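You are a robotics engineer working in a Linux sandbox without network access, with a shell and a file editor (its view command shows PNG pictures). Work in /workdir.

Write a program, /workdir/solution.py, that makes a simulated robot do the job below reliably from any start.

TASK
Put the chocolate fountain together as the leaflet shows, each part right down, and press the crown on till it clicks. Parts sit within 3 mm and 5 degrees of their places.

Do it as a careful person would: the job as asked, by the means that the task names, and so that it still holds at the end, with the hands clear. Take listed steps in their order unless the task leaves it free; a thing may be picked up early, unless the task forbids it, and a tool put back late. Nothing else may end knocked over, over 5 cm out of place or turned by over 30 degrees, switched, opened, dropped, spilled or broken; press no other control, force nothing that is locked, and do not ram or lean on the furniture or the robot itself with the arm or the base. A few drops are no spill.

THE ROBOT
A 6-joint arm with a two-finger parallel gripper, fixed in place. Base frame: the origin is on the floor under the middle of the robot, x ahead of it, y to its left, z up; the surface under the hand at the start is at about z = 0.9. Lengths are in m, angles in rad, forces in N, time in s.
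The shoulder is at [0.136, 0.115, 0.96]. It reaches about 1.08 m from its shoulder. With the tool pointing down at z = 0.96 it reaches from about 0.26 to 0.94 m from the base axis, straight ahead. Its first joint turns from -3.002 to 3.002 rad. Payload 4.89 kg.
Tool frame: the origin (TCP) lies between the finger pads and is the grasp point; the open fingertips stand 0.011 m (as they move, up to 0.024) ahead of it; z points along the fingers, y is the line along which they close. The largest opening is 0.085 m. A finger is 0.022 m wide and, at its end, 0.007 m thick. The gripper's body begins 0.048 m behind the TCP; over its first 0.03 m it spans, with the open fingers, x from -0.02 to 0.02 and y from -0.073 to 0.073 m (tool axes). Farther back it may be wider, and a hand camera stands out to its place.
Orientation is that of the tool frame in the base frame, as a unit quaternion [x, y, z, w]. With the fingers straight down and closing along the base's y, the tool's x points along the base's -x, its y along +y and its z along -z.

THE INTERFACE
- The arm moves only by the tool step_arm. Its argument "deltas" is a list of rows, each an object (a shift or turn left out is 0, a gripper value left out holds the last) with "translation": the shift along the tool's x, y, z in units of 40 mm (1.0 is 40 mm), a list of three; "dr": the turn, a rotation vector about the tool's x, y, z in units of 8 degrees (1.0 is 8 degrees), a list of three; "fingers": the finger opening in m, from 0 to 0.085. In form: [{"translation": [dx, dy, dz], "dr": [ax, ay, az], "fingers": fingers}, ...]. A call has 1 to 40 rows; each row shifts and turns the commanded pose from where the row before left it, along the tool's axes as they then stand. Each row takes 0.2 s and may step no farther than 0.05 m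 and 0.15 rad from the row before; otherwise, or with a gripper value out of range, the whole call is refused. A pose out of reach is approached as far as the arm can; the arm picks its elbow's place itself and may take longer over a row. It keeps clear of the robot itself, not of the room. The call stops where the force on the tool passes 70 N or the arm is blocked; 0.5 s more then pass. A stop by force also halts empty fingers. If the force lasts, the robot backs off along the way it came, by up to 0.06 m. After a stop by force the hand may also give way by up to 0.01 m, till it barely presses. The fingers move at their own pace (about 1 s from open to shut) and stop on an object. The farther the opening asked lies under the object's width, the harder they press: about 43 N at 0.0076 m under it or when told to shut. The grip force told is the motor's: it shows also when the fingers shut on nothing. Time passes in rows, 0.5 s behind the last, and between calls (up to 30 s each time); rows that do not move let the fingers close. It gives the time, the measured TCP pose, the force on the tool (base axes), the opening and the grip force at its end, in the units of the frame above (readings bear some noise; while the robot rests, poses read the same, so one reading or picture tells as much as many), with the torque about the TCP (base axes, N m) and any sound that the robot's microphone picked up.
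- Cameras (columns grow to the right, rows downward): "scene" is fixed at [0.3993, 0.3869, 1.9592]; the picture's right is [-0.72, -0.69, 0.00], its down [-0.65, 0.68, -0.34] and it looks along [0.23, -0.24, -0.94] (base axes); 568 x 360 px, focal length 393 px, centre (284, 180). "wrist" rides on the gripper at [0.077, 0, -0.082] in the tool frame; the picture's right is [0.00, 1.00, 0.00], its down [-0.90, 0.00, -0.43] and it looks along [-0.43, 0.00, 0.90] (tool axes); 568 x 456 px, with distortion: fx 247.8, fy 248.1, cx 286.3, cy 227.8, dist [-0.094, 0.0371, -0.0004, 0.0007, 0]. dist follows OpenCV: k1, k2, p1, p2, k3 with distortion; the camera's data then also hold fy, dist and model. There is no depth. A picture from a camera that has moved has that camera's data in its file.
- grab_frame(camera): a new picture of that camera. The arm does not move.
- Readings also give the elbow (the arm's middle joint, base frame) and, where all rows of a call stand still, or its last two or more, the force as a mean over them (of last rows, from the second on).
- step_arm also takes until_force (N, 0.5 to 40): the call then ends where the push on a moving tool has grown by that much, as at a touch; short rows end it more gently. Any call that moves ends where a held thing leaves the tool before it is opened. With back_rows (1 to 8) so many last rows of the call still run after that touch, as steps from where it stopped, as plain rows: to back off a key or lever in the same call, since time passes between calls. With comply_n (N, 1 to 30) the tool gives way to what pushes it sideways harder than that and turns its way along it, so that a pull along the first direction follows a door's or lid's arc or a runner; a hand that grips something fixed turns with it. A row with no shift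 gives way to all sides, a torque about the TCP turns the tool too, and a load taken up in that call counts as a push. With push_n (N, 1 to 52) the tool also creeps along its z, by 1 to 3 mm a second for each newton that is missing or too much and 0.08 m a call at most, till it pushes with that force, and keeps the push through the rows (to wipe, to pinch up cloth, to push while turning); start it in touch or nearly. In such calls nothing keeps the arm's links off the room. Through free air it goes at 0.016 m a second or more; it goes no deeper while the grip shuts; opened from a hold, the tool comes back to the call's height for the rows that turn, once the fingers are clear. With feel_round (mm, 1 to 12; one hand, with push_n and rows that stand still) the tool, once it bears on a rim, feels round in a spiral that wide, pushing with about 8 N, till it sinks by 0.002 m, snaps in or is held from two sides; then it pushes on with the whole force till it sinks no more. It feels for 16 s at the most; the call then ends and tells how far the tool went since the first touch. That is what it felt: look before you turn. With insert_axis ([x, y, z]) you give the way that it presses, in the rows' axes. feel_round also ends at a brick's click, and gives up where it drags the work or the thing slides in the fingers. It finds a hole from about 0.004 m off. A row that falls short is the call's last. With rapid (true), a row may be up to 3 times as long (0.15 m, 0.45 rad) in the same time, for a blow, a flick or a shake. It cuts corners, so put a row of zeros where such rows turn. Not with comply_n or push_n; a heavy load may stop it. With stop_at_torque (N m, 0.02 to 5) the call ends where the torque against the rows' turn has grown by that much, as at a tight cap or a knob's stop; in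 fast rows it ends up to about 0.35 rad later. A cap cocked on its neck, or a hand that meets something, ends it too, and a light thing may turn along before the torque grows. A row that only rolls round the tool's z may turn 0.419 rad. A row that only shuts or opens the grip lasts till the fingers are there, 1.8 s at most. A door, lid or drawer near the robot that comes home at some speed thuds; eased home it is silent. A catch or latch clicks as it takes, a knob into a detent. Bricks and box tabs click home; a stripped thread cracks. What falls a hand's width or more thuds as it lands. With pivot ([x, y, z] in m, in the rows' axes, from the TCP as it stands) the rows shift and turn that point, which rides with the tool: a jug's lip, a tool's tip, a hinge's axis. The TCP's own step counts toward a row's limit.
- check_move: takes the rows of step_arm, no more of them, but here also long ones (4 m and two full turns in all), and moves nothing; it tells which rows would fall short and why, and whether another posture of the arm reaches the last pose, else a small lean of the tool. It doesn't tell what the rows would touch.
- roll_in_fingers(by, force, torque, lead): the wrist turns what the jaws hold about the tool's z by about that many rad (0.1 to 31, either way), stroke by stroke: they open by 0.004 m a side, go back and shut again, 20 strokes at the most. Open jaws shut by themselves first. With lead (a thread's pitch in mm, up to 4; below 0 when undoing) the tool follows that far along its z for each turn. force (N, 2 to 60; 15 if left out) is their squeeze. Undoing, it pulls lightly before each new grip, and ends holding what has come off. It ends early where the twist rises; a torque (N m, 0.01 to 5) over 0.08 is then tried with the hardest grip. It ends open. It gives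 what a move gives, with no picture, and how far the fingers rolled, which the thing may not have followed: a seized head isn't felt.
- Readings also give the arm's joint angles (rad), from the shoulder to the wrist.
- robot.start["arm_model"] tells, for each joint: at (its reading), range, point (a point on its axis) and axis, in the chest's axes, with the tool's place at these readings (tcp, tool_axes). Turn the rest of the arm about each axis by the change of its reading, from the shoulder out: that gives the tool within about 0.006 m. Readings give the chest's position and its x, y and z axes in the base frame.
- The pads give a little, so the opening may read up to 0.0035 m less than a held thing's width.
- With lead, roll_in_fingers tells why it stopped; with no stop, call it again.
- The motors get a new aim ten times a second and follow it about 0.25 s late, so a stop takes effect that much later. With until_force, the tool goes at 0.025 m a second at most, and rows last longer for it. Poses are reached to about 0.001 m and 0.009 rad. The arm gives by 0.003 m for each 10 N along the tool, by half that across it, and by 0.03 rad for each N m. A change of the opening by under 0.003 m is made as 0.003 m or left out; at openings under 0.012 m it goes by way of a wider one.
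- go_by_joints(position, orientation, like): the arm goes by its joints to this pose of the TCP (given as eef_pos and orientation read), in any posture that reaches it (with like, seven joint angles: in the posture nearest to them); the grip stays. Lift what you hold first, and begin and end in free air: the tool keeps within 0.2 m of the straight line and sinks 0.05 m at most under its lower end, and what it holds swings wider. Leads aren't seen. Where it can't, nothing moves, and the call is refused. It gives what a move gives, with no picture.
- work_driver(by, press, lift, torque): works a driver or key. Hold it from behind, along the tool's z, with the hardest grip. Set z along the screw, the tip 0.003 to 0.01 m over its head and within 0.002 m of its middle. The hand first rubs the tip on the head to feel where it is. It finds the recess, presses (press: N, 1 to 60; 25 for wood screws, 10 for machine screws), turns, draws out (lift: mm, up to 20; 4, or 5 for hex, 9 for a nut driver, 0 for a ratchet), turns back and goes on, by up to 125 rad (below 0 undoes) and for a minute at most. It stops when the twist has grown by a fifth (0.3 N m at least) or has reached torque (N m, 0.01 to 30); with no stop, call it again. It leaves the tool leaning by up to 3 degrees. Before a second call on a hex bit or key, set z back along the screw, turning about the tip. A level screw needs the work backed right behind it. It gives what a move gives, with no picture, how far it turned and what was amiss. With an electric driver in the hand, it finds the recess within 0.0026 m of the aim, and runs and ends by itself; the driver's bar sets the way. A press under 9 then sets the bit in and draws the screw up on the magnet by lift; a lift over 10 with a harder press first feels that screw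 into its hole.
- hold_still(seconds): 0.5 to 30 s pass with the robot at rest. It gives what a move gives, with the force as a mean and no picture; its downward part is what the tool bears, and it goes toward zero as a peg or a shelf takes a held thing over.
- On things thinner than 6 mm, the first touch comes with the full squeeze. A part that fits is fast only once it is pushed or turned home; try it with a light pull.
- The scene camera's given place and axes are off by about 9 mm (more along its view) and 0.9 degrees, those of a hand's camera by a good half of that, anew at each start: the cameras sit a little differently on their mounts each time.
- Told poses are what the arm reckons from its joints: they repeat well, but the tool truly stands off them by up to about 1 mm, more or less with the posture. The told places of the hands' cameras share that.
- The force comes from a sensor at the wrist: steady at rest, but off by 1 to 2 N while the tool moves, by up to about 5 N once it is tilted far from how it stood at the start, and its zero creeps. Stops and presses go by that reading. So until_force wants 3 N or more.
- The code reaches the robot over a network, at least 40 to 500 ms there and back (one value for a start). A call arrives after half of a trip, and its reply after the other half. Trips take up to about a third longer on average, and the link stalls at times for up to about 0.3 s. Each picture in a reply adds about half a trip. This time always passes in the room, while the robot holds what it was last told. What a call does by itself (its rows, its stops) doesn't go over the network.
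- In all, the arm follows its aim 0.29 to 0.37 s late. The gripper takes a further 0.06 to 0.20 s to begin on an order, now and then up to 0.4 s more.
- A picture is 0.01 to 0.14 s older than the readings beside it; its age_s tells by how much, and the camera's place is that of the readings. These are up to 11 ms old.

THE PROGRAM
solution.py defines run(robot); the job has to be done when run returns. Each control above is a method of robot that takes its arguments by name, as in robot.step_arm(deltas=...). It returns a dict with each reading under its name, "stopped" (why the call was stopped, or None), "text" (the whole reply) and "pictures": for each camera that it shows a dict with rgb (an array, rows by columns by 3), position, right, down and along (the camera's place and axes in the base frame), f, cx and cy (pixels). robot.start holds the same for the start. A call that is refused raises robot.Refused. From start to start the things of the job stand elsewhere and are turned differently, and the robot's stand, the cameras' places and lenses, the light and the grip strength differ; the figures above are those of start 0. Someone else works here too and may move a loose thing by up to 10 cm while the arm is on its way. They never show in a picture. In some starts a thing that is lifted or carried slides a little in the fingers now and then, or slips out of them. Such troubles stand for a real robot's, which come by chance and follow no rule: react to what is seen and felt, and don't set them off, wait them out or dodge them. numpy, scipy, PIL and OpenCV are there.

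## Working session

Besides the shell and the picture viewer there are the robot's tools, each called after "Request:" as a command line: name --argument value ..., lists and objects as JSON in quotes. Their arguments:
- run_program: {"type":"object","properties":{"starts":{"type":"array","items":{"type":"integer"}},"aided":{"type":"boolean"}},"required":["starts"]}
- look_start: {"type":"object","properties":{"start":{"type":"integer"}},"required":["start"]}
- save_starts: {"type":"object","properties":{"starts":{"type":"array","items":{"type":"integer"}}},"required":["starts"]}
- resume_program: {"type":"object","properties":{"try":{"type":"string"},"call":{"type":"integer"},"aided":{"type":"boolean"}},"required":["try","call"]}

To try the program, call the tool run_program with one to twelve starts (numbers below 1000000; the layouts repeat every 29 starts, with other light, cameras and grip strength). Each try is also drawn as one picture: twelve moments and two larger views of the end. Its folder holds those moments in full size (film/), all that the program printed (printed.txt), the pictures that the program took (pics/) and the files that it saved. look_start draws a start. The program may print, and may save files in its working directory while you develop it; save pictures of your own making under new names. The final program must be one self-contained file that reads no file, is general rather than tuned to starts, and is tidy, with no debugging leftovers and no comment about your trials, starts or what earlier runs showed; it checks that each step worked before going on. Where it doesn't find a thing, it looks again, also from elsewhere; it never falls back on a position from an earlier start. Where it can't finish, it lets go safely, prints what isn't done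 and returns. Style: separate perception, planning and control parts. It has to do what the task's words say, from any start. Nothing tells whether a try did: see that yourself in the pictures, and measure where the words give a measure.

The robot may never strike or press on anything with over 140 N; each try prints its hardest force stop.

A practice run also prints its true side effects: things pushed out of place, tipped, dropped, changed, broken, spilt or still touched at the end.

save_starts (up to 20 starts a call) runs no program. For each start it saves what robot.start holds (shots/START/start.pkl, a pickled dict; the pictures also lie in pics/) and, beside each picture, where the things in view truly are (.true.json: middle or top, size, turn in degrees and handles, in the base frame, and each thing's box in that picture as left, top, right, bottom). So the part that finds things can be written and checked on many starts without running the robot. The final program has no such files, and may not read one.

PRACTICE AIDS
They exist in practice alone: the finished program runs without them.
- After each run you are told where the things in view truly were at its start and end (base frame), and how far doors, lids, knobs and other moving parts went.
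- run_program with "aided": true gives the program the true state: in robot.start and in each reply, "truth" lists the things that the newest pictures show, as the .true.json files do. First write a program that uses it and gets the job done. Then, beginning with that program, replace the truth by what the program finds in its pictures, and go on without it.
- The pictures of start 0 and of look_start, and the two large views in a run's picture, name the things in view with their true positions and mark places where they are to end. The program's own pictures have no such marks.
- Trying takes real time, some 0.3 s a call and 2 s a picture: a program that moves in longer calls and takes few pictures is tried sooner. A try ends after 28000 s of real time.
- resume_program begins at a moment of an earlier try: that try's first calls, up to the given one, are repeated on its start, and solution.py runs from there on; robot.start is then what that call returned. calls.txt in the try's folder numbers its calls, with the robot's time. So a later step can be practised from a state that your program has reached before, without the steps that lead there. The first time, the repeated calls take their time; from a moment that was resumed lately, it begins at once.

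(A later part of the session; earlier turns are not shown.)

```bash
cd /workdir && cat src/40_control.py && sed -n 1,330p src/50_task.py
```

```text
# ======================================================================== control

class Stopped(Trouble):
    """A move ended before its goal."""


class Arm:
    """The robot's controls, in poses of the base frame."""

    def __init__(self, robot, room):
        self.robot, self.room = robot, room
        self.mount = Mount()
        self.held = None
        self.clicks = 0
        self._read(robot.start)
        self.aim = self.tool

    def _read(self, reply):
        self.tool = Pose(np.array(reply["eef_pos"], float), Rotation.from_quat(reply["orientation"]).as_matrix())
        self.force = np.array(reply.get("mean force", reply["contact_force"]), float)
        self.opening = reply["opening"]
        if reply.get("stopped"):
            self.aim = self.tool
        self.clicks += sum(line.startswith("heard") and ("click" in line or "snap" in line)
                           for line in reply["text"].splitlines())

    @property
    def joints(self):
        return self.room.kinematics.solve(self.aim.p, self.aim.R)

    def follow(self, poses, **options):
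        """Step through poses, one a row; gives why the arm stopped early, or None."""
        for first in range(0, len(poses), 40):
            rows = []
            for pose in poses[first:first + 40]:
                rows.append({"translation": ((pose.p - self.aim.p) @ self.aim.R / 0.04).tolist(),
                             "dr": (rotvec_of(self.aim.R.T @ pose.R) / (8 * DEG)).tolist()})
                self.aim = pose
            reply = self.robot.step_arm(deltas=rows, **options)
            self._read(reply)
            if reply["stopped"]:
                return reply["stopped"]
        return None

    def line(self, goal, stride=0.02, **options):
        """Move straight to a pose; gives why the arm stopped early, or None."""
        start = self.aim
        twist = rotvec_of(goal.R @ start.R.T)
        count = int(max(norm(goal.p - start.p) / stride, norm(twist) / 0.1)) + 1
        return self.follow([Pose(start.p + k * (goal.p - start.p), turn(k * twist) @ start.R)
                            for k in np.arange(1, count + 1) / count], **options)

    def move(self, goal, stride=0.02, **options):
        """Move straight to a pose that nothing should be in the way of."""
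        why = self.line(goal, stride, **options)
        if why:
            raise Stopped(why)

    def back_off(self, by):
        """Move away from a touch; the robot may stop once as the touch ends."""
        goal = self.aim.shifted(by)
        if self.line(goal, stride=0.01):
            self.move(goal, stride=0.01)

    def rise(self, height):
        """Go straight up, but no farther than the arm reaches."""
        kinematics = self.room.kinematics
        p = self.aim.p + np.linspace(0, height, 13)[1:, None] * UP
        p = p[kinematics.slack(kinematics.solve(p, np.tile(self.aim.R, (len(p), 1, 1)))) > 0.02]
        if len(p):
            self.line(Pose(p[-1], self.aim.R), stride=0.01)

    def travel(self, goal):
        """Go to a pose by a way that keeps clear of the room."""
        if np.isnan(self.joints).any():     # the arm is stretched out
            self.aim = self.tool
            self.move(self.aim.shifted(30 * MM * unit((self.room.kinematics.shoulder - self.aim.p) * [1, 1, 0])))
        route = plan_route(self.room, self.aim, goal, self.opening, self.held)
        joints = np.concatenate([np.linspace(a, b, 200) for a, b in zip(route, route[1:])])
        p, R, _ = self.room.kinematics.place(joints)
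        twist = Rotation.from_matrix(R[1:] @ R[:-1].transpose(0, 2, 1)).magnitude()
        rows = np.r_[0, np.cumsum(np.maximum(norm(np.diff(p, axis=0)) / 0.03, twist / 0.1))]
        marks = np.linspace(0, rows[-1], int(rows[-1]) + 2)[1:-1]
        why = self.follow([Pose(p[i], R[i]) for i in np.searchsorted(rows, marks)] + [goal])
        if why:
            raise Stopped(why)
        self.settle(goal)

    def settle(self, goal, within=1.2 * MM):
        """Take out what is left between the pose reached and a goal in free air."""
        if norm(self.tool.p - goal.p) > within or norm(rotvec_of(goal.R @ self.tool.R.T)) > 0.6 * DEG:
            self.aim = self.tool
            self.move(goal)

    def fingers(self, opening):
        self._read(self.robot.step_arm(deltas=[{"fingers": float(np.clip(opening, 0, 0.085))}]))

    def rest(self, seconds=0.5):
        """Stand still; gives the mean force."""
        self._read(self.robot.hold_still(seconds=seconds))
        return self.force

    def look(self):
        picture = self.robot.grab_frame(camera="wrist")["pictures"]["wrist"]
        return View(picture, self.mount, self.tool, self.opening)

    def look_from_above(self):
        return View(self.robot.grab_frame(camera="scene")["pictures"]["scene"], Mount())


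# ======================================================================== looking about

# Rounds of views, each wider than the last: a point (x, y) of the mat, distance, azimuth, lean.
TOURS = (
    [(-0.08, y, 0.46, 0, 10) for y in (-0.25, 0, 0.25)] + [(-0.08, 0.22, 0.36, 80, 22), (-0.08, -0.22, 0.36, -80, 22)],
    [(x, y, 0.42, 60 * np.sign(y), 0) for x, y in ((0, -0.35), (-0.25, -0.3), (-0.25, 0), (-0.25, 0.3), (0, 0.35))],
    [(x, y, 0.34, 0, -10) for x in (0.05, -0.2) for y in np.sign(x) * np.linspace(-0.45, 0.45, 5)],
)


class Scout:
    """Moves the camera about and keeps the room's bodies up to date."""

    def __init__(self, arm, room):
        self.arm, self.room = arm, room
        self.stack = [BASE]

    def others(self, *shapes):
        """The known bodies but for some, with the one in the hand."""
        held = [] if self.arm.held is None else [self.arm.held]
        return [body for body in [*self.room.bodies.values(), *held] if body.shape not in shapes]

    def remember(self, bodies):
        self.room.bodies.update((body.shape, body) for body in bodies)

    def take_stock(self):
        """Note whether any part's place is unknown, and give that."""
        self.room.unsure = len(self.others()) < len(SHAPES)
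        return self.room.unsure

    def bearing(self, point):
        """The direction from the shoulder to a point, in degrees."""
        x, y, _ = point - self.room.kinematics.shoulder
        return np.arctan2(y, x) / DEG

    def look_at(self, target, distance, azimuth, lean):
        """A list with one view of a point, or an empty one if the hand cannot get there."""
        pose = plan_sight(self.room, target, distance, azimuth * DEG, lean * DEG, self.arm.opening)
        if pose is None:
            return []
        try:
            self.arm.travel(pose)
        except NoWay:
            return []
        return [self.arm.look()]

    def tour(self, stops):
        return [view for x, y, *way in stops for view in self.look_at(self.room.mat.point(x, y), *way)]

    # -------------------------------------------------------------------- the loose parts

    def locate_mat(self):
        """Find the mat from above, or else by sweeping the counter with the wrist camera."""
        self.room.mat = find_mat([self.arm.look_from_above()])
        if self.room.mat is None:
            spots = [0.65 * heading(azimuth * DEG) + MAT_Z * UP for azimuth in (-50, -25, 0, 25, 50)]
            views = [view for spot in spots for view in self.look_at(spot, 0.5, self.bearing(spot), 10)]
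            self.room.mat = find_mat(views)
        if self.room.mat is None:
            raise DeadEnd("the mat is not to be found")

    def locate_base(self):
        """Find the base and, from views all round it, the camera's mount; gives the views."""
        room = self.room
        for stops in (TOURS[0][:3], TOURS[1], TOURS[2]):
            views = self.tour(stops)
            room.mat = find_mat(views) or room.mat
            _, base = detect(BASE, [0], red_spots(views, room.mat), views, room.mat, [])
            if base is None:
                continue
            views += (self.tour(TOURS[0][3:4]) + self.look_at(base.middle, 0.24, 150, -45)
                      + self.look_at(base.middle, 0.27, 0, 40) + self.tour(TOURS[0][4:])
                      + self.look_at(base.middle, 0.24, -120, -35))
            base = calibrate(base, views)
            print(' base', [round(support(base, [view]), 2) for view in views])  # dbg
            if support(base, views) > SURE and not is_gone(base, views[-1:], []):
                room.mat = find_mat(views[:len(stops)]) or room.mat
                room.bodies[BASE] = base
                return views
        raise DeadEnd("the base is not to be found")

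    def survey(self):
        """Find the base and all the loose parts afresh."""
        room = self.room
        room.bodies.clear()
        room.unsure = True
        views = self.locate_base()
        self.remember(body for _, body in find_parts(SHAPES[1:], views, room.mat, self.others(), 0.08))
        self.remember(fit([resting(body, room.mat) for body in self.others()], views, calibrate=True))
        print(' mount', self.arm.mount.error * [1e3, 1e3, 1e3, 57.3, 57.3, 57.3])  # dbg
        self.search()
        if AUGER in room.bodies and room.bodies[AUGER].tilt < 45 * DEG:
            room.peg = Body(PEG, room.bodies[AUGER].foot, UP)

    def search(self, needed=PLAUSIBLE):
        """Look all round for the parts whose places are not known, and closely at doubtful finds."""
        room = self.room
        for stops, margin in zip(TOURS, (0.08, 0.2, 0.3)):
            if self.take_stock():
                views = self.tour(stops)
                self.forget_moved(views)
                missing = [shape for shape in SHAPES if shape not in room.bodies]
                print(' search', [shape.name for shape in missing])  # dbg
                finds = find_parts(missing, views, room.mat, self.others(), margin)
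                self.remember(body for _, body in finds)
                for score, body in finds:
                    if score < SURE:
                        self.refit(body.shape, self.look_closely(body), needed)
        self.take_stock()

    def look_closely(self, body):
        """A view of a loose part, or two unless it stands flat on the mat; the slender auger is seen from two sides."""
        azimuth = self.bearing(body.middle)
        if body.shape is AUGER and not body.lies:
            return self.look_at(body.middle, 0.24, azimuth + 45, 40) + self.look_at(body.middle, 0.24, azimuth - 45, 40)
        views = self.look_at(body.middle, 0.28, azimuth, 10)
        if abs(body.axis[2]) < np.cos(3 * DEG) or self.room.mat.inset(body.middle) < WELL_INSIDE or not views:
            views += self.look_at(body.middle, 0.22, azimuth + 70, 10)
        return views

    def forget_moved(self, views):
        """Forget the loose parts that are no longer where they were; gives whether there were any."""
        gone = [shape for shape, body in self.room.bodies.items()
                if shape not in self.stack and is_gone(body, views, self.others())]
        for shape in gone:
            print('gone:', shape.name)  # dbg
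            del self.room.bodies[shape]
        return bool(gone)

    def refit(self, shape, views, needed=PLAUSIBLE):
        """Update a loose part from close views; forget it if they do not show it there."""
        before, others = self.room.bodies.pop(shape), self.others()
        if not views:
            return False
        score, body = find_near(before, views, self.room.mat, others)
        if np.pi in shape.rests:
            flipped_score, flipped = find_near(before.flipped, views, self.room.mat, others)
            print('  flipped', round(score, 2), round(flipped_score, 2))  # dbg
            if flipped_score > max(SURE, score + 0.05):
                score, body = flipped_score, flipped
        score = min(score, 1.8 * support(body, views[-1:], others))
        print('  refit', shape.name, round(score, 2), (body.middle - before.middle) * 1e3, round(body.tilt / DEG, 1), truth_error(body))  # dbg
        if score > needed:
            self.room.bodies[shape] = body
        return score > needed

    def inspect(self, shape):
        """Look closely at a loose part, and find it anew if it has been moved; gives the views."""
        for _ in range(4):
            if shape not in self.room.bodies:
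                self.search()
            if shape not in self.room.bodies:
                break
            views = self.look_closely(self.room.bodies[shape])
            if self.forget_moved(views):
                self.search()
            elif self.refit(shape, views):
                return views
        raise DeadEnd(f"the {shape.name} is not to be found")

    # -------------------------------------------------------------------- the stack

    def follow_stack(self, views, needed=PLAUSIBLE):
        """Update the stack for a small shift as a whole; gives whether the views show it."""
        stack = [self.room.bodies[shape] for shape in self.stack]
        score, bodies = find_stack(stack, views, self.others(*self.stack), 8 * MM, 0.8 * MM)
        print('  stack', round(score, 2), (bodies[0].foot - stack[0].foot)[:2] * 1e3, truth_error(bodies[0]))  # dbg
        if score > needed:
            self.remember(bodies)
        return score > needed

    def search_stack(self):
        """Look for a stack that has been moved, and for what has been moved with it."""
        room, views = self.room, self.tour(TOURS[0][:3])
        riders = [shape for shape, body in room.bodies.items() if shape not in self.stack and room.over_base(body)]
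        hits = [find_stack([room.bodies[shape] for shape in group], views, self.others(*group), 0.12, 3 * MM)
                for group in (self.stack, self.stack + riders)]
        score, bodies = max(hits, key=lambda hit: hit[0])
        print('  search stack', round(score, 2), len(bodies), (bodies[0].foot - room.bodies[BASE].foot)[:2] * 1e3, truth_error(bodies[0]))  # dbg
        if score > PLAUSIBLE:
            self.remember(bodies)
            room.move_mat(find_mat(views) or room.mat)
            print('  mat', room.mat, room.peg and room.peg.foot)  # dbg
            if self.forget_moved(views):
                self.search()

    def refit_seated(self, shapes, views, play):
        """Parts of the stack may be off sideways by their play, but hardly in height or tilt."""
        leeway = np.array([play, play, 0.2 * MM])
        guesses = [Guess(self.room.bodies[shape], leeway, (2 if shape is AUGER else 0.1) * DEG) for shape in shapes]
        self.remember(fit(guesses, views, self.others(*shapes), (3, 2, 1.5, 1.5)))

    def measure_stack(self):
        """Look at the stack from two sides, and find it anew if it has been moved; gives the views."""
        for _ in range(2):
            top = self.room.bodies[self.stack[-1]].middle
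            azimuth = self.bearing(top)
            for distance, lean in ((0.22, 25), (0.3, 55)):      # a part that lies on it may hide it from above
                views = [view for side in (50, -50) for view in self.look_at(top, distance, azimuth + side, lean)]
                if views and self.follow_stack(views):
                    return views
            self.search_stack()
        raise DeadEnd("the base is not to be found")

    def refit_base(self):
        """Measure how the bare base stands."""
        views = self.measure_stack()
        base, = fit([Guess(self.room.bodies[BASE], pivot=BASE.height / 2)], views, self.others(BASE))
        self.remember(fit([resting(base, self.room.mat)], views, self.others(BASE)))
        print('  base now', self.room.bodies[BASE].tilt / DEG, truth_error(self.room.bodies[BASE]))  # dbg

    def check_seated(self, step, needed=PLAUSIBLE, lost=False):
        """Add a part to the stack if it is seen on its seat; note where else on the stack it is."""
        self.room.bodies.setdefault(step.shape, seat_of(self.room, step))   # there it would hide the stack
        views = self.measure_stack()
        seat, others = seat_of(self.room, step), self.others(step.shape)
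        body, = fit([Guess(seat, 3 * MM, 3 * DEG)], views, others, (6, 4, 3, 2, 2, 1.5))
        score = support(body, views, others)
        if score < SURE:
            score, body = find_askew(seat, passing_height(self.room, seat, self.stack) + 15 * MM, views, others)
        if score < SURE and lost:
            fallen = find_fallen(step.shape, [self.room.bodies[shape] for shape in self.stack], views, others)
            print('  fallen', round(fallen[0], 2), truth_error(fallen[1]))  # dbg
            score, body = max((score, body), fallen, key=lambda hit: hit[0])
        print('  seating', round(score, 2), (body.foot - seat.foot) * 1e3, round(angle_between(body.axis, seat.axis) / DEG, 1), truth_error(body))  # dbg
        debug(views[0], [body, *[self.room.bodies[s] for s in self.stack]])  # dbg
        self.room.bodies.pop(step.shape, None)
        if score < needed:
            return False
        off = min(norm(body.foot - seat.foot), norm(body.middle - seat.middle))
        if off > (8 if step.shape is CROWN else 3) * MM or angle_between(body.axis, seat.axis) > 4.5 * DEG:
            self.room.bodies[step.shape] = body
            return False
        self.room.bodies[step.shape] = body if step.shape is CROWN else seat
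        self.stack.append(step.shape)
        self.refit_seated([step.onto, step.shape], views, 1.5 * MM)
        return True


# ======================================================================== the job

# Where to aim in repeated tries, along and across the way the hand faces.
NUDGES = np.array([(0, 0), (0, 0), (1.5, 0), (-1.5, 0), (0, 1.5), (0, -1.5)]) * MM
GIVE = np.diag([0.15, 0.15, 0.3]) * MM      # of the arm for each newton, in the tool's axes
OVERTRAVEL = 20 * MM    # seen end-on, a part may sit higher in the hand than it looks
MOST_TROUBLES = 14      # with any one step


class Job:
    def __init__(self, robot):
        self.room = Room(Kinematics(robot.start))
        self.arm = Arm(robot, self.room)
        self.scout = Scout(self.arm, self.room)
        self.home = self.arm.tool
        self.grip = None
        self.tried = {shape: [] for shape in SHAPES}    # grips that failed, so that they are not repeated
        self.clicked = False

    # -------------------------------------------------------------------- handling

    @property
    def holding(self):
        return self.arm.held is not None and self.arm.opening > self.grip.width / 5

    def take(self, shape, goal=None, rise=0.0):
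        """Take hold of a part; gives whether the hold suits setting it on a goal from `rise` above."""
        arm, room = self.arm, self.room
        views = self.scout.inspect(shape)
        tried = self.tried[shape]
        direct = goal and len(tried) < 2 and plan_grip(room, shape, arm.joints, tried, goal, rise)
        plan = direct or plan_grip(room, shape, arm.joints, tried)
        if plan is None:
            raise DeadEnd(f"there is no way to grip the {shape.name}")
        grip, held, pose = plan
        self.grip = grip
        print('  grip lean', round(np.arctan2(-held.axis[0], -held.axis[2]) / DEG), 'z', pose.R[:, 2], bool(direct))  # dbg
        hover = hover_over(grip, room.bodies[shape])
        tried.append(pose)
        arm.fingers(grip.open_width)
        arm.travel(pose.shifted(hover))
        if not self.scout.refit(shape, views + [arm.look()]) or room.bodies[shape].axis @ pose.R @ held.axis < 0.5:
            tried.pop()
            raise Trouble(f"the {shape.name} has been moved")
        pose = nearest_tool_pose(pose, held, room.bodies[shape])
        arm.move(pose.shifted(0.9 * hover))
        if arm.line(pose, until_force=5) and norm(arm.tool.p - pose.p) > 3 * MM:
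            raise Trouble(f"the hand met something on its way to the {shape.name}")
        print('  at grip', (arm.tool.p - pose.p) @ pose.R * 1e3, arm.force)  # dbg
        arm.fingers(0)
        print('  closed', round(arm.opening * 1e3, 1), arm.force)  # dbg
        if abs(arm.opening - grip.width + 1.5 * MM) > 4 * MM:
            raise Trouble(f"the fingers missed the {shape.name}")
        tried.clear()
        arm.held = grip.squared(room.bodies.pop(shape).in_hand(arm.tool))
        return bool(direct)

    def lift(self):
        """Raise the held part off the stack, or out from among its neighbours."""
        arm, room = self.arm, self.room
        part = arm.held.in_room(arm.tool)
        if room.over_base(part):
            shift = max(passing_height(room, part, self.scout.stack) + 15 * MM, 0) * room.bodies[BASE].axis
        else:
            shift = plan_lift(room, arm.aim, arm.opening, arm.held, 35 * MM) * (part.foot[2] < MAT_Z + 0.1)
        arm.move(arm.aim.shifted(shift), stride=0.008)

    def check_hold(self, view, refine=False):
        """See where the held part is between the pads; gives whether it has slid or turned."""
        arm, others = self.arm, self.scout.others(self.grip.shape)
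        if not self.holding:
            raise Trouble(f"the {self.grip.shape.name} slipped out")
        if isinstance(self.grip, RimGrip):
            return False
        score, held = find_in_hand(arm.held, self.grip.pinch, view, others)
        slid = support(arm.held, [view], others) < 0.65 * score
        print('  held', (held.middle - arm.held.middle) * 1e3, round(angle_between(held.axis, arm.held.axis) / DEG, 1), round(support(arm.held, [view], others), 2), round(score, 2), 'SLID' * int(slid), 'open', round(arm.opening * 1e3, 1), truth_error((held if slid or refine else arm.held).in_room(arm.tool)))  # dbg
        debug(view, [held, *[self.room.bodies[s] for s in self.scout.stack if s in self.room.bodies]])  # dbg
        if slid or refine:
            arm.held = held
        return slid

    def lower(self, goal, height, **options):
        """Bring the held part to a height over a goal, allowing for how the arm lags its aim."""
        arm = self.arm
        lag = across(arm.held.in_room(arm.aim).foot - arm.held.in_room(arm.tool).foot, goal.axis)
        shift = height * goal.axis + limited(lag, 1.5 * MM)
        why = arm.line(nearest_tool_pose(arm.aim, arm.held, goal).shifted(shift), **options)
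        print('  lower', round(height * 1e3), 'lag', lag[:2] * 1e3, 'err', (arm.held.in_room(arm.tool).foot - goal.at(height)) * 1e3, arm.force)  # dbg
```

```bash
cd /workdir && sed -n 330,630p src/50_task.py
```

```text
        print('  lower', round(height * 1e3), 'lag', lag[:2] * 1e3, 'err', (arm.held.in_room(arm.tool).foot - goal.at(height)) * 1e3, arm.force)  # dbg
        return why

    def height_over(self, goal):
        return (self.arm.held.in_room(self.arm.tool).foot - goal.foot) @ goal.axis

    def release(self, beside=()):
        """Let go of a part that has been set down, and rise clear of it and of those beside it."""
        arm, room, grip = self.arm, self.room, self.grip
        body = room.bodies[grip.shape] = arm.held.in_room(arm.tool)
        arm.fingers(grip.open_width)
        arm.held = None
        taller = max(room.bodies[shape].top[2] for shape in (grip.shape, *beside)) - body.top[2]
        hover = hover_over(grip, body)
        arm.move(arm.aim.shifted(hover + taller * unit(hover)))
        arm.fingers(0.085)

    def put_down(self):
        """Set the held part on a free place of the mat, as upright as can be."""
        arm = self.arm
        self.check_hold(arm.look())
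        pose = plan_parking(self.room, self.grip, arm.held, arm.aim, arm.joints)
        print('  park', pose.p, 'tilt', round(arm.held.in_room(pose).tilt / DEG), 'z', pose.R[:, 2])  # dbg
        arm.travel(pose.shifted(55 * MM * UP))
        self.check_hold(arm.look())
        retreat = self.grip.retreat(arm.held.in_room(pose).axis)
        if retreat.any():
            self.tip_over(pose, retreat)
        else:
            arm.line(pose.shifted(-10 * MM * UP), until_force=4)
            self.release()

    def tip_over(self, pose, retreat):
        """Stand the held tier on its edge, and draw the fingers out from under it."""
        arm = self.arm
        arm.line(pose, until_force=4)
        arm.fingers(self.grip.open_width)
        arm.held, self.room.unsure = None, True
        debug(arm.look(), [])  # dbg
        arm.move(arm.aim.shifted(retreat))
        debug(arm.look(), [])  # dbg
        arm.move(arm.aim.shifted(60 * MM * UP))
        arm.fingers(0.085)

    # -------------------------------------------------------------------- the steps

    def level_base(self):
        """Set the base further onto the mat if it rocks on the mat's edge."""
        arm, room = self.arm, self.room
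        base = room.bodies[BASE]
        goal = plan_footing(room) if base.tilt > 2 * DEG else None
        if goal is None:
            return
        self.take(BASE, goal, 10 * MM)
        print('  level', base.middle, room.mat.inset(base.middle), goal.middle, room.mat.inset(goal.middle))  # dbg
        try:
            arm.move(arm.aim.shifted(16 * MM * UP), stride=0.004)
            self.lower(goal, 10 * MM, stride=0.008)
        finally:
            arm.line(arm.aim.shifted(-20 * MM * UP), until_force=6)
            self.release()
        self.scout.refit_base()

    def make_room(self):
        """Put aside the parts that the stack would hem in, and what is in their way."""
        stack = self.scout.stack
        for _ in SHAPES:
            shape = plan_clearing(self.room, stack, self.arm.joints)
            if shape is None:
                break
            print('aside:', shape.name)  # dbg
            if shape in stack:
                stack.remove(shape)
            self.take(shape)
            self.lift()
            self.put_down()

    def sight_stack(self, step, view):
        """Measure the stack in the view that shows the held part; gives whether it could be done."""
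        seen = self.scout.follow_stack([view], PLAUSIBLE if step.shape is BASIN else SURE)
        if seen:
            self.scout.refit_seated([step.onto], [view], 0.3 * MM)
        return seen

    def take_aim(self, step):
        """Hold the part well over its seat and in line with it; gives whether the stack was seen."""
        arm, room, scout = self.arm, self.room, self.scout
        for _ in range(4):
            goal = seat_of(room, step)
            rise = sighting_height(room, step, goal, scout.stack)
            cost, pose = plan_placing(room, self.grip, arm.held, goal, rise, arm.joints)
            print('  place cost', round(cost, 2), 'z', pose.R[:, 2])  # dbg
            if not np.isfinite(cost):
                break
            arm.travel(pose.shifted(rise * goal.axis))
            view = arm.look()
            self.check_hold(view, refine=step.shape is not AUGER)
            seen = self.sight_stack(step, view)
            goal, part = seat_of(room, step), arm.held.in_room(arm.tool)
            if norm(part.foot - goal.at(rise)) < 5 * MM and angle_between(part.axis, goal.axis) < 3 * DEG:
                return seen
        raise Trouble(f"the {step.shape.name} cannot be set on as it is held")

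    def is_down(self, step, goal, depth):
        """Whether the held part, sent to a depth past its seat, bears on it; it may have slid on the way."""
        near = 6 * MM if step.shape is CROWN else 3 * MM
        if abs(self.height_over(goal)) > near:
            self.check_hold(self.arm.look())
        print('  height', round(self.height_over(goal) * 1e3, 1), 'tilt', round(angle_between(self.arm.held.in_room(self.arm.tool).axis, goal.axis) / DEG, 1))  # dbg
        return 5 * MM - depth < self.height_over(goal) < near

    def thread(self, step, ahead, aside):
        """Lower the held part onto its seat, aiming off by a nudge; gives whether it got there."""
        arm, room = self.arm, self.room
        seen = self.take_aim(step)
        goal = seat_of(room, step)
        self.lower(goal, self.height_over(goal) - 2 * MM)
        met = self.lower(goal, step.sleeve + 6 * MM, until_force=4)
        view = arm.look()
        slid = self.check_hold(view)
        if not (step.shape is not BASIN and self.sight_stack(step, view) or seen):
            raise Trouble("the stack does not show where it was")
        if met or slid:
            return False
        side = arm.tool.R[:, 1]
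        goal = seat_of(room, step).shifted(ahead * np.cross(side, goal.axis) + aside * side)
        self.lower(goal, step.sleeve + 4 * MM, until_force=4)
        self.lower(goal, step.sleeve + 2 * MM, until_force=4)
        self.lower(goal, -8 * MM, until_force=6)
        if self.is_down(step, goal, 8 * MM):
            return True
        arm.line(arm.aim.shifted(-max(self.height_over(goal) + OVERTRAVEL, 0) * goal.axis), until_force=6)
        return self.is_down(step, goal, OVERTRAVEL)

    def centre(self):
        """Ease a seated part toward the base's axis, so that the play of the fits does not add up."""
        arm, base = self.arm, self.room.bodies[BASE]
        for _ in range(2):
            off = across(base.foot - arm.held.in_room(arm.tool).foot, base.axis)
            print('  centre', off[:2] * 1e3, arm.force)  # dbg
            if norm(off) < 0.5 * MM or arm.line(arm.aim.shifted(limited(off, 0.8 * MM)), until_force=3):
                break
        print('  centred', across(base.foot - arm.held.in_room(arm.tool).foot, base.axis)[:2] * 1e3, arm.force)  # dbg

    def fit_part(self, step):
        """Fetch a part, set it on its seat and see that it sits there."""
        arm, room, scout = self.arm, self.room, self.scout
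        goal = seat_of(room, step)
        for _ in range(4):
            direct = self.take(step.shape, goal, sighting_height(room, step, goal, scout.stack))
            self.lift()
            if direct:
                break
            self.put_down()
        else:
            raise Trouble(f"the {step.shape.name} cannot be stood upright")
        self.check_hold(arm.look())
        for nudge in NUDGES:
            if self.thread(step, *nudge):
                break
            print('again:', step.shape.name)  # dbg
            self.lift()
        else:
            raise Trouble(f"the {step.shape.name} does not go down")
        if step.shape is not AUGER:
            self.centre()
        self.release(scout.stack)
        if not scout.check_seated(step):
            raise Trouble(f"the {step.shape.name} does not sit on its seat")

    def press_crown(self):
        """Press on the crown's rim with the fingertips, ever harder, till it clicks."""
        arm, crown = self.arm, self.room.bodies[CROWN]
        if not arm.clicks:
            pose = plan_press(self.room, crown, arm.joints)
            arm.fingers(PRESS_OPENING)
            arm.travel(pose.shifted(25 * MM * crown.axis))
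            unloaded = arm.rest()
            arm.line(pose.shifted(-8 * MM * crown.axis), until_force=4)
            print('  touch', (arm.tool.p - pose.p) * 1e3, arm.force, pose.R[:, 2])  # dbg
            while (not arm.clicks and (arm.force - unloaded) @ crown.axis < 55
                   and (pose.p - arm.tool.p) @ crown.axis < 10 * MM):
                arm.move(arm.aim.shifted(-8 * pose.R @ GIVE @ pose.R.T @ crown.axis))
                print('  press', (arm.tool.p - pose.p) * 1e3, arm.force - unloaded, arm.opening)  # dbg
            arm.back_off(pose.p + 30 * MM * crown.axis - arm.aim.p)
            arm.fingers(0.085)
        self.scout.stack.remove(CROWN)
        if not self.scout.check_seated(LEAFLET[-1]):
            arm.clicks = 0
            raise Trouble("the crown does not sit on its seat")
        if not arm.clicks:
            raise Trouble("the crown has not clicked")
        self.clicked = True

    # -------------------------------------------------------------------- the whole

    @property
    def step(self):
        return LEAFLET[min(len(self.scout.stack), len(LEAFLET)) - 1]

    def free_hand(self):
        """Put down what the hand still holds, or else open it and rise."""
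        arm = self.arm
        arm.rest(1.0)
        if self.holding:
            self.lift()
            self.put_down()
        else:
            if arm.held is not None:
                arm.held, self.room.unsure = None, True
            elif self.grip and arm.opening < self.grip.open_width - 5 * MM:
                arm.fingers(self.grip.open_width)
            arm.rise(60 * MM)
            arm.fingers(0.085)

    def recover(self):
        """Free the hand and see how things stand; a doubtful find counts only if there is no better one."""
        scout, bodies = self.scout, self.room.bodies
        self.free_hand()
        if BASE not in bodies:
            return
        step = self.step
        if step.shape in bodies:
            scout.measure_stack()
        else:
            scout.check_seated(step, SURE)
        scout.search(SURE)
        if step.shape not in bodies:
            scout.check_seated(step, lost=True)
        scout.search()

    def assemble(self):
        self.scout.locate_mat()
        troubles, shaken, reached = 0, False, 0
        while not self.clicked:
            if len(self.scout.stack) > reached:
                troubles, reached = 0, len(self.scout.stack)
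            try:
                if shaken:
                    self.recover()
                shaken = False
                if BASE not in self.room.bodies:
                    self.scout.survey()
                print(' ' + self.step.shape.name)  # dbg
                if CROWN in self.scout.stack:
                    self.press_crown()
                    continue
                if self.scout.stack == [BASE]:
                    self.level_base()
                self.make_room()
                self.arm.clicks = 0
                self.fit_part(self.step)
            except Trouble as trouble:
                print(f"Trouble: {trouble}.")
                troubles, shaken = troubles + trouble.weight, True
                if troubles > MOST_TROUBLES:
                    raise

    def let_go(self):
        """Free the hand; what cannot be put aside is set down right where it is."""
        try:
            self.free_hand()
        finally:
            if self.arm.held is not None:
                self.arm.line(self.arm.aim.shifted((COUNTER_Z - self.arm.aim.p[2]) * UP), until_force=4)
                self.release()

    def withdraw(self):
        """Go back to where the hand began, unless the fountain now stands near there."""
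        if hand_gap(self.room, self.home, self.arm.opening) > 50 * MM:
            self.arm.travel(self.home)

    def report(self):
        left = [f"set on the {step.shape.name}" for step in LEAFLET if step.shape not in self.scout.stack]
        if self.clicked:
            print("The fountain is put together and its crown has clicked.")
        else:
            print("Not done: " + ", ".join([*left, "press the crown on"]) + ".")


def run(robot):
    job = Job(robot)

    def attempt(stage):
        try:
            stage()
        except (Trouble, robot.Refused) as trouble:
            print(f"Giving up: {trouble}.")

    attempt(job.assemble)
    if not job.clicked:
        attempt(job.let_go)
    attempt(job.withdraw)
    job.report()
```

```bash
cd /workdir && sed -n 50,270p src/30_planning.py
```

```text
        """How far the nearest joint is from its end; negative where out of reach."""
        return np.nan_to_num(np.minimum(joints - self.low, self.high - joints).min(-1), nan=-1)

    def place(self, joints):
        """The tool's place and axes, and the elbow and wrist joints' places."""
        swing, lift, elbow, wrist, bend, roll = (joints[..., i, None] for i in range(6))
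        out, left = self._plane(swing[..., 0])
        at_elbow = self.shoulder + self.upper_arm * (np.sin(lift) * out + np.cos(lift) * UP)
        first = at_elbow + self.forearm * (np.sin(lift + elbow) * out + np.cos(lift + elbow) * UP)
        pitch = lift + elbow - wrist
        link = np.cos(pitch) * out - np.sin(pitch) * UP
        second = first + self.side * left
        centre = second + self.wrist * link
        z = np.cos(bend) * left + np.sin(bend) * np.cross(left, link)
        x = -np.cos(roll) * link - np.sin(roll) * np.cross(z, link)
        R = np.stack([x, np.cross(z, x), z], -1)
        return centre + self.hand * z, R, (at_elbow, first, second, centre)


def hand_balls(opening):
    """Balls (x, y, z, radius in the tool frame) that cover the pads, and the rest of the hand."""
    y, z = opening / 2 / MM, fingertip(opening) / MM
    pads = [(x, y + 3.5, z - back, 3.5) for x in (-8.5, 0, 8.5) for back in (2.5, 10, 18, 26, 34)]
    pads += [(x, y + 9, z - back, 5.5) for x in (-4, 4) for back in (11, 21, 31)]
    links = [(x, y + side, z - back, 9) for x in (-6, 6) for side, back in ((11, 42), (22, 43))]
    links += [(x, y + 10 + (5 - y) * k, z - 54 - (26 + z - 54 + 30) * k, 9)
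              for x in (-11, 11) for k in (0, 0.33, 0.67)]
    links += [(0, y + 24 + (34 - y) * k, z - 45 - (z + 20) * k, 15) for k in (0.35, 0.7, 1)]
    links += [(x, side, -58, 10) for x in (-11, 11) for side in (8, 26)] + [(0, 30, -80, 24)]
    body = [(0, 0, -100, 41), (0, 0, -135, 44), (0, 0, -170, 44), (0, 0, -205, 44),
            (80, 0, -97, 27), (58, 0, -118, 20),        # the camera
            (-41, 9, -97, 20), (-41, -9, -97, 20)]      # the box across from it

    def mirrored(balls):
        return balls + [(a, -b, c, r) for a, b, c, r in balls]
    return np.array(mirrored(pads)) * MM, np.array(mirrored(links) + body) * MM


def body_balls(body, radius=5 * MM):
    """Balls that line the outside of a body."""
    shape, axes = body.shape, shortest_turn(UP, body.axis)
    hull = cv2.convexHull(np.float32(np.r_[shape.corners, shape.corners * [-1, 1]]))[:, 0]
    rings = [a + (b - a) * k for a, b in zip(hull, np.roll(hull, -1, 0)) if min(a[0], b[0]) > 0
             for k in np.linspace(0, 1, 2 + int(norm(b - a) / 0.02))]
    rings = np.unique(np.round(np.array(rings) / (2 * MM)), axis=0) * 2 * MM
    points = np.array([max(r - radius, 0) * heading(t) + np.clip(h, radius, shape.height - radius) * UP
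                       for r, h in rings for t in np.linspace(0, 2 * np.pi, 5 + int(r / (5 * MM)), False)])
    return np.c_[body.foot + points @ axes.T, np.full(len(points), radius)]


@dataclass
class Room:
    """What the hand has to keep clear of."""
    kinematics: Kinematics
    mat: Mat = None
    bodies: dict = field(default_factory=dict)
    unsure: bool = True     # a part may stand anywhere
    peg: Body = None

    def obstacles(self, without):
        return [body for body in [*self.bodies.values(), self.peg] if body and body.shape not in without]

    def without(self, *shapes):
        return replace(self, bodies={shape: body for shape, body in self.bodies.items() if shape not in shapes})

    def over_base(self, body):
        base = self.bodies[BASE]
        return norm(across(body.middle - base.foot, base.axis)) < 30 * MM

    def move_mat(self, mat):
        if self.peg:
            self.peg = replace(self.peg, foot=mat.point(*self.mat.local(self.peg.foot)))
        self.mat = mat

    def _fixed_distance(self, points):
        """To the counter, and to the space behind and beside the mat where other things stand."""
        z = points[..., 2]
        if self.mat is None:
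            return z - (COUNTER_Z + 0.2)
        x, y = np.moveaxis(self.mat.local(points), -1, 0)
        (deep, wide), side = self.mat.half, np.abs(y)
        behind = np.interp(z - COUNTER_Z, (0, 0.015, 0.13, 1), (0.012, 0.027, 0.038, 0.21))     # the leaflet leans back
        blocks = [(np.maximum(np.abs(x) - deep, side - wide), MAT_Z),
                  (deep + behind - x, COUNTER_Z + 0.3),
                  (np.maximum(wide + 0.1 - side, -deep - 0.1 - x), COUNTER_Z + 0.12),
                  (np.maximum(wide + 0.25 - side, -deep - 0.1 - x), COUNTER_Z + 0.45)]
        if self.unsure:
            blocks.append((-deep - 0.25 - x, MAT_Z + AUGER.height))
        distance = z - COUNTER_Z
        for beside, top in blocks:
            outside = np.hypot(np.maximum(beside, 0), np.maximum(z - top, 0))
            distance = np.minimum(distance, outside + np.minimum(np.maximum(beside, z - top), 0))
        return distance

    def gap(self, points, radii, without=(), fixed=True):
        """The smallest gap between balls (..., n, 3) and the room."""
        distance = self._fixed_distance(points) if fixed else np.full(points.shape[:-1], 1.0)
        for body in self.obstacles(without):
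            distance = np.minimum(distance, body.distance(points))
        return (distance - radii).min(-1)

    def arm_gap(self, joints):
        """The gap between the arm's links and the room, or the hand."""
        p, R, (elbow, first, second, centre) = self.kinematics.place(joints)
        forearm = np.stack([elbow + (first - elbow) * k for k in np.linspace(0, 1, 9)], -2)
        wrist = np.stack([(first + second) / 2, second, second + 0.25 * (second - centre),
                          (second + centre) / 2, centre, centre - 0.02 * R[..., 2]], -2)
        gap = np.minimum(self.gap(forearm, np.linspace(0.06, 0.048, 9)), self.gap(wrist, 0.048))
        hand = carried(np.array([[0.08, 0, -0.1], [0, 0.06, -0.06], [0, -0.06, -0.06], [0, 0, 0]]), p, R)
        return np.minimum(gap, norm(hand[..., None, :] - forearm[..., None, :, :]).min((-1, -2)) - 0.09)


def carried(points, p, R):
    """Points of the tool frame in the base frame, for each of many tool poses."""
    return p[..., None, :] + points[:, :3] @ np.swapaxes(R, -1, -2)


@dataclass(frozen=True)
class Step:
    """One picture of the leaflet."""
    shape: Shape
    onto: Shape
    seat: float         # height of its foot over the foot of the part that it sits on
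    sleeve: float       # length of the close fit


LEAFLET = tuple(Step(shape, onto, seat * MM, sleeve * MM) for shape, onto, seat, sleeve in (
    (BASIN, BASE, 70, 12), (AUGER, BASE, 82, 19), (LOWER_TOWER, BASIN, 3, 15),
    (LARGE_TIER, LOWER_TOWER, 32, 35), (UPPER_TOWER, LOWER_TOWER, 76, 14),
    (MEDIUM_TIER, UPPER_TOWER, 2, 40), (SMALL_TIER, UPPER_TOWER, 45, 36), (CROWN, UPPER_TOWER, 88, 10)))


@dataclass(frozen=True)
class Grip:
    """Where the fingers take a part across its axis."""
    shape: Shape
    width: float
    low: float          # height of the fingers' lowest corner over the end that it stands on
    lean: float         # the lean of the hand that suits it best
    inverted: bool      # for a part that stands on its head

    @property
    def pinch(self):
        """The height over the part's foot at which the pads bear."""
        return self.shape.height - self.low - 5 * MM if self.inverted else self.low + 5 * MM

    @property
    def open_width(self):
        return self.width + 16 * MM

    def _held(self, lean, corner, frame=np.eye(3)):
        """The part in the tool's frame, with the hand leant in a frame and its lowest corner at a point."""
        R = frame @ tool_axes(0, lean)
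        tool = Pose(corner - R @ [np.copysign(11 * MM, lean), 0, fingertip(self.width)], R)
        foot, axis = (self.shape.height * UP, -UP) if self.inverted else (np.zeros(3), UP)
        return Body(self.shape, foot, axis).in_hand(tool)

    def holds(self, body):
        """The ways to hold a body: (how poorly it suits, the body in the tool's frame)."""
        for lean, back in product(np.arange(-75, 76, 5) * DEG, (0, 4 * MM, 8 * MM) if body.lies else (0,)):
            misfit = ((lean - self.lean) / (20 * DEG)) ** 2
            ahead = np.interp(abs(lean) / DEG, [0, 20, 35, 50, 90], [-11, -6, -1, 2.5, 12]) * MM - back
            yield (min(misfit, 3 + 0.3 * np.sqrt(misfit)) + back / (6 * MM),
                   self._held(lean, np.array([np.copysign(1, lean) * ahead, 0, self.low])))

    def squared(self, held):
        """A held body once the pads have centred and squared it."""
        axis = unit(held.axis * [1, 0, 1])
        return replace(held, foot=held.at(self.pinch) * [1, 0, 1] - self.pinch * axis, axis=axis)

    def landings(self, held):
        """The ways to put a held body down, to stand or else to lie: (tool axes, height to let go at)."""
        upright = np.arctan2(-held.axis[0], -held.axis[2])
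        steady = 0.7 * np.arctan2(self.shape.corners[1, 0], self.shape.height / 2)

        def misfit(lean):
            tilt = np.arccos(np.cos(lean - upright))
            return tilt if tilt < steady else steady + abs(tilt - 90 * DEG)
        return [(tool_axes(0, lean), 0) for lean in sorted([upright, *np.arange(-70, 41, 5) * DEG], key=misfit)]

    def retreat(self, axes):
        """How the open fingers draw back, before they rise, from bodies put down with these axes."""
        return 0 * axes


class RimGrip(Grip):
    """Where the fingers take an upturned tier by its wall, with one of them inside."""
    open_width = 26 * MM

    def holds(self, body):
        """A hand that leans far can turn the tier over; any other can only bring it to a better place."""
        for (lean, misfit), side in product(((60, 0), (55, 0.5), (50, 2), (15, 20), (-15, 20), (-45, 20)), (-1, 1)):
            corner = np.array([np.sin(lean * DEG) * 7 * MM, side * (self.shape.radius - 6 * MM), self.low])
            yield misfit, self._held(lean * DEG, corner, turn([-side * 19 * DEG, 0, 0]))

    def squared(self, held):
        return held

    def landings(self, held):
        """Far enough past its edge to tip onto its foot, or else upturned as it is."""
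        x, y, z = held.axis
        roll, upright = turn([0, 0, -np.arctan(y / x)]), -np.copysign(np.arccos(-z), x)
        return [(tool_axes(0, upright - np.copysign(tilt * DEG, upright)) @ roll, fall * MM)
                for tilt, fall in product((40, 46, 52, 58, 63), (0, 10))] + [(shortest_turn(held.axis, -UP), 0)]

    def retreat(self, axes):
        return -(self.shape.radius + 35 * MM) * unit(axes * [1, 1, 0]) * (axes[..., 2:] > 0)


GRIPS = [Grip(shape, width * MM, low * MM, lean * DEG, inverted) for shape, width, low, lean, inverted in (
    (BASE, 32, 72, 0, False), (BASIN, 39, 5.5, -40, False),
    (AUGER, 19.4, 98, 15, False), (AUGER, 19.4, 55, -65, True), (AUGER, 19.4, 100, -65, True),
    (LOWER_TOWER, 46, 63, -50, False), (LOWER_TOWER, 46, 55, -65, True),
    (UPPER_TOWER, 32, 65, -40, False), (UPPER_TOWER, 39, 86, -65, True),
    (LARGE_TIER, 53, 25, -50, False), (MEDIUM_TIER, 45, 22, -50, False), (SMALL_TIER, 39, 19, -45, False),
    (CROWN, 52, 6, -35, False), (CROWN, 38.6, 12.5, -65, True))]
GRIPS += [RimGrip(tier, 5 * MM, tier.height - 12 * MM, 60 * DEG, True)
          for tier in (LARGE_TIER, MEDIUM_TIER, SMALL_TIER)]
AZIMUTHS = np.arange(24) * 15 * DEG
PRESS_OPENING = 40 * MM     # puts the fingertips on the crown's rim
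```

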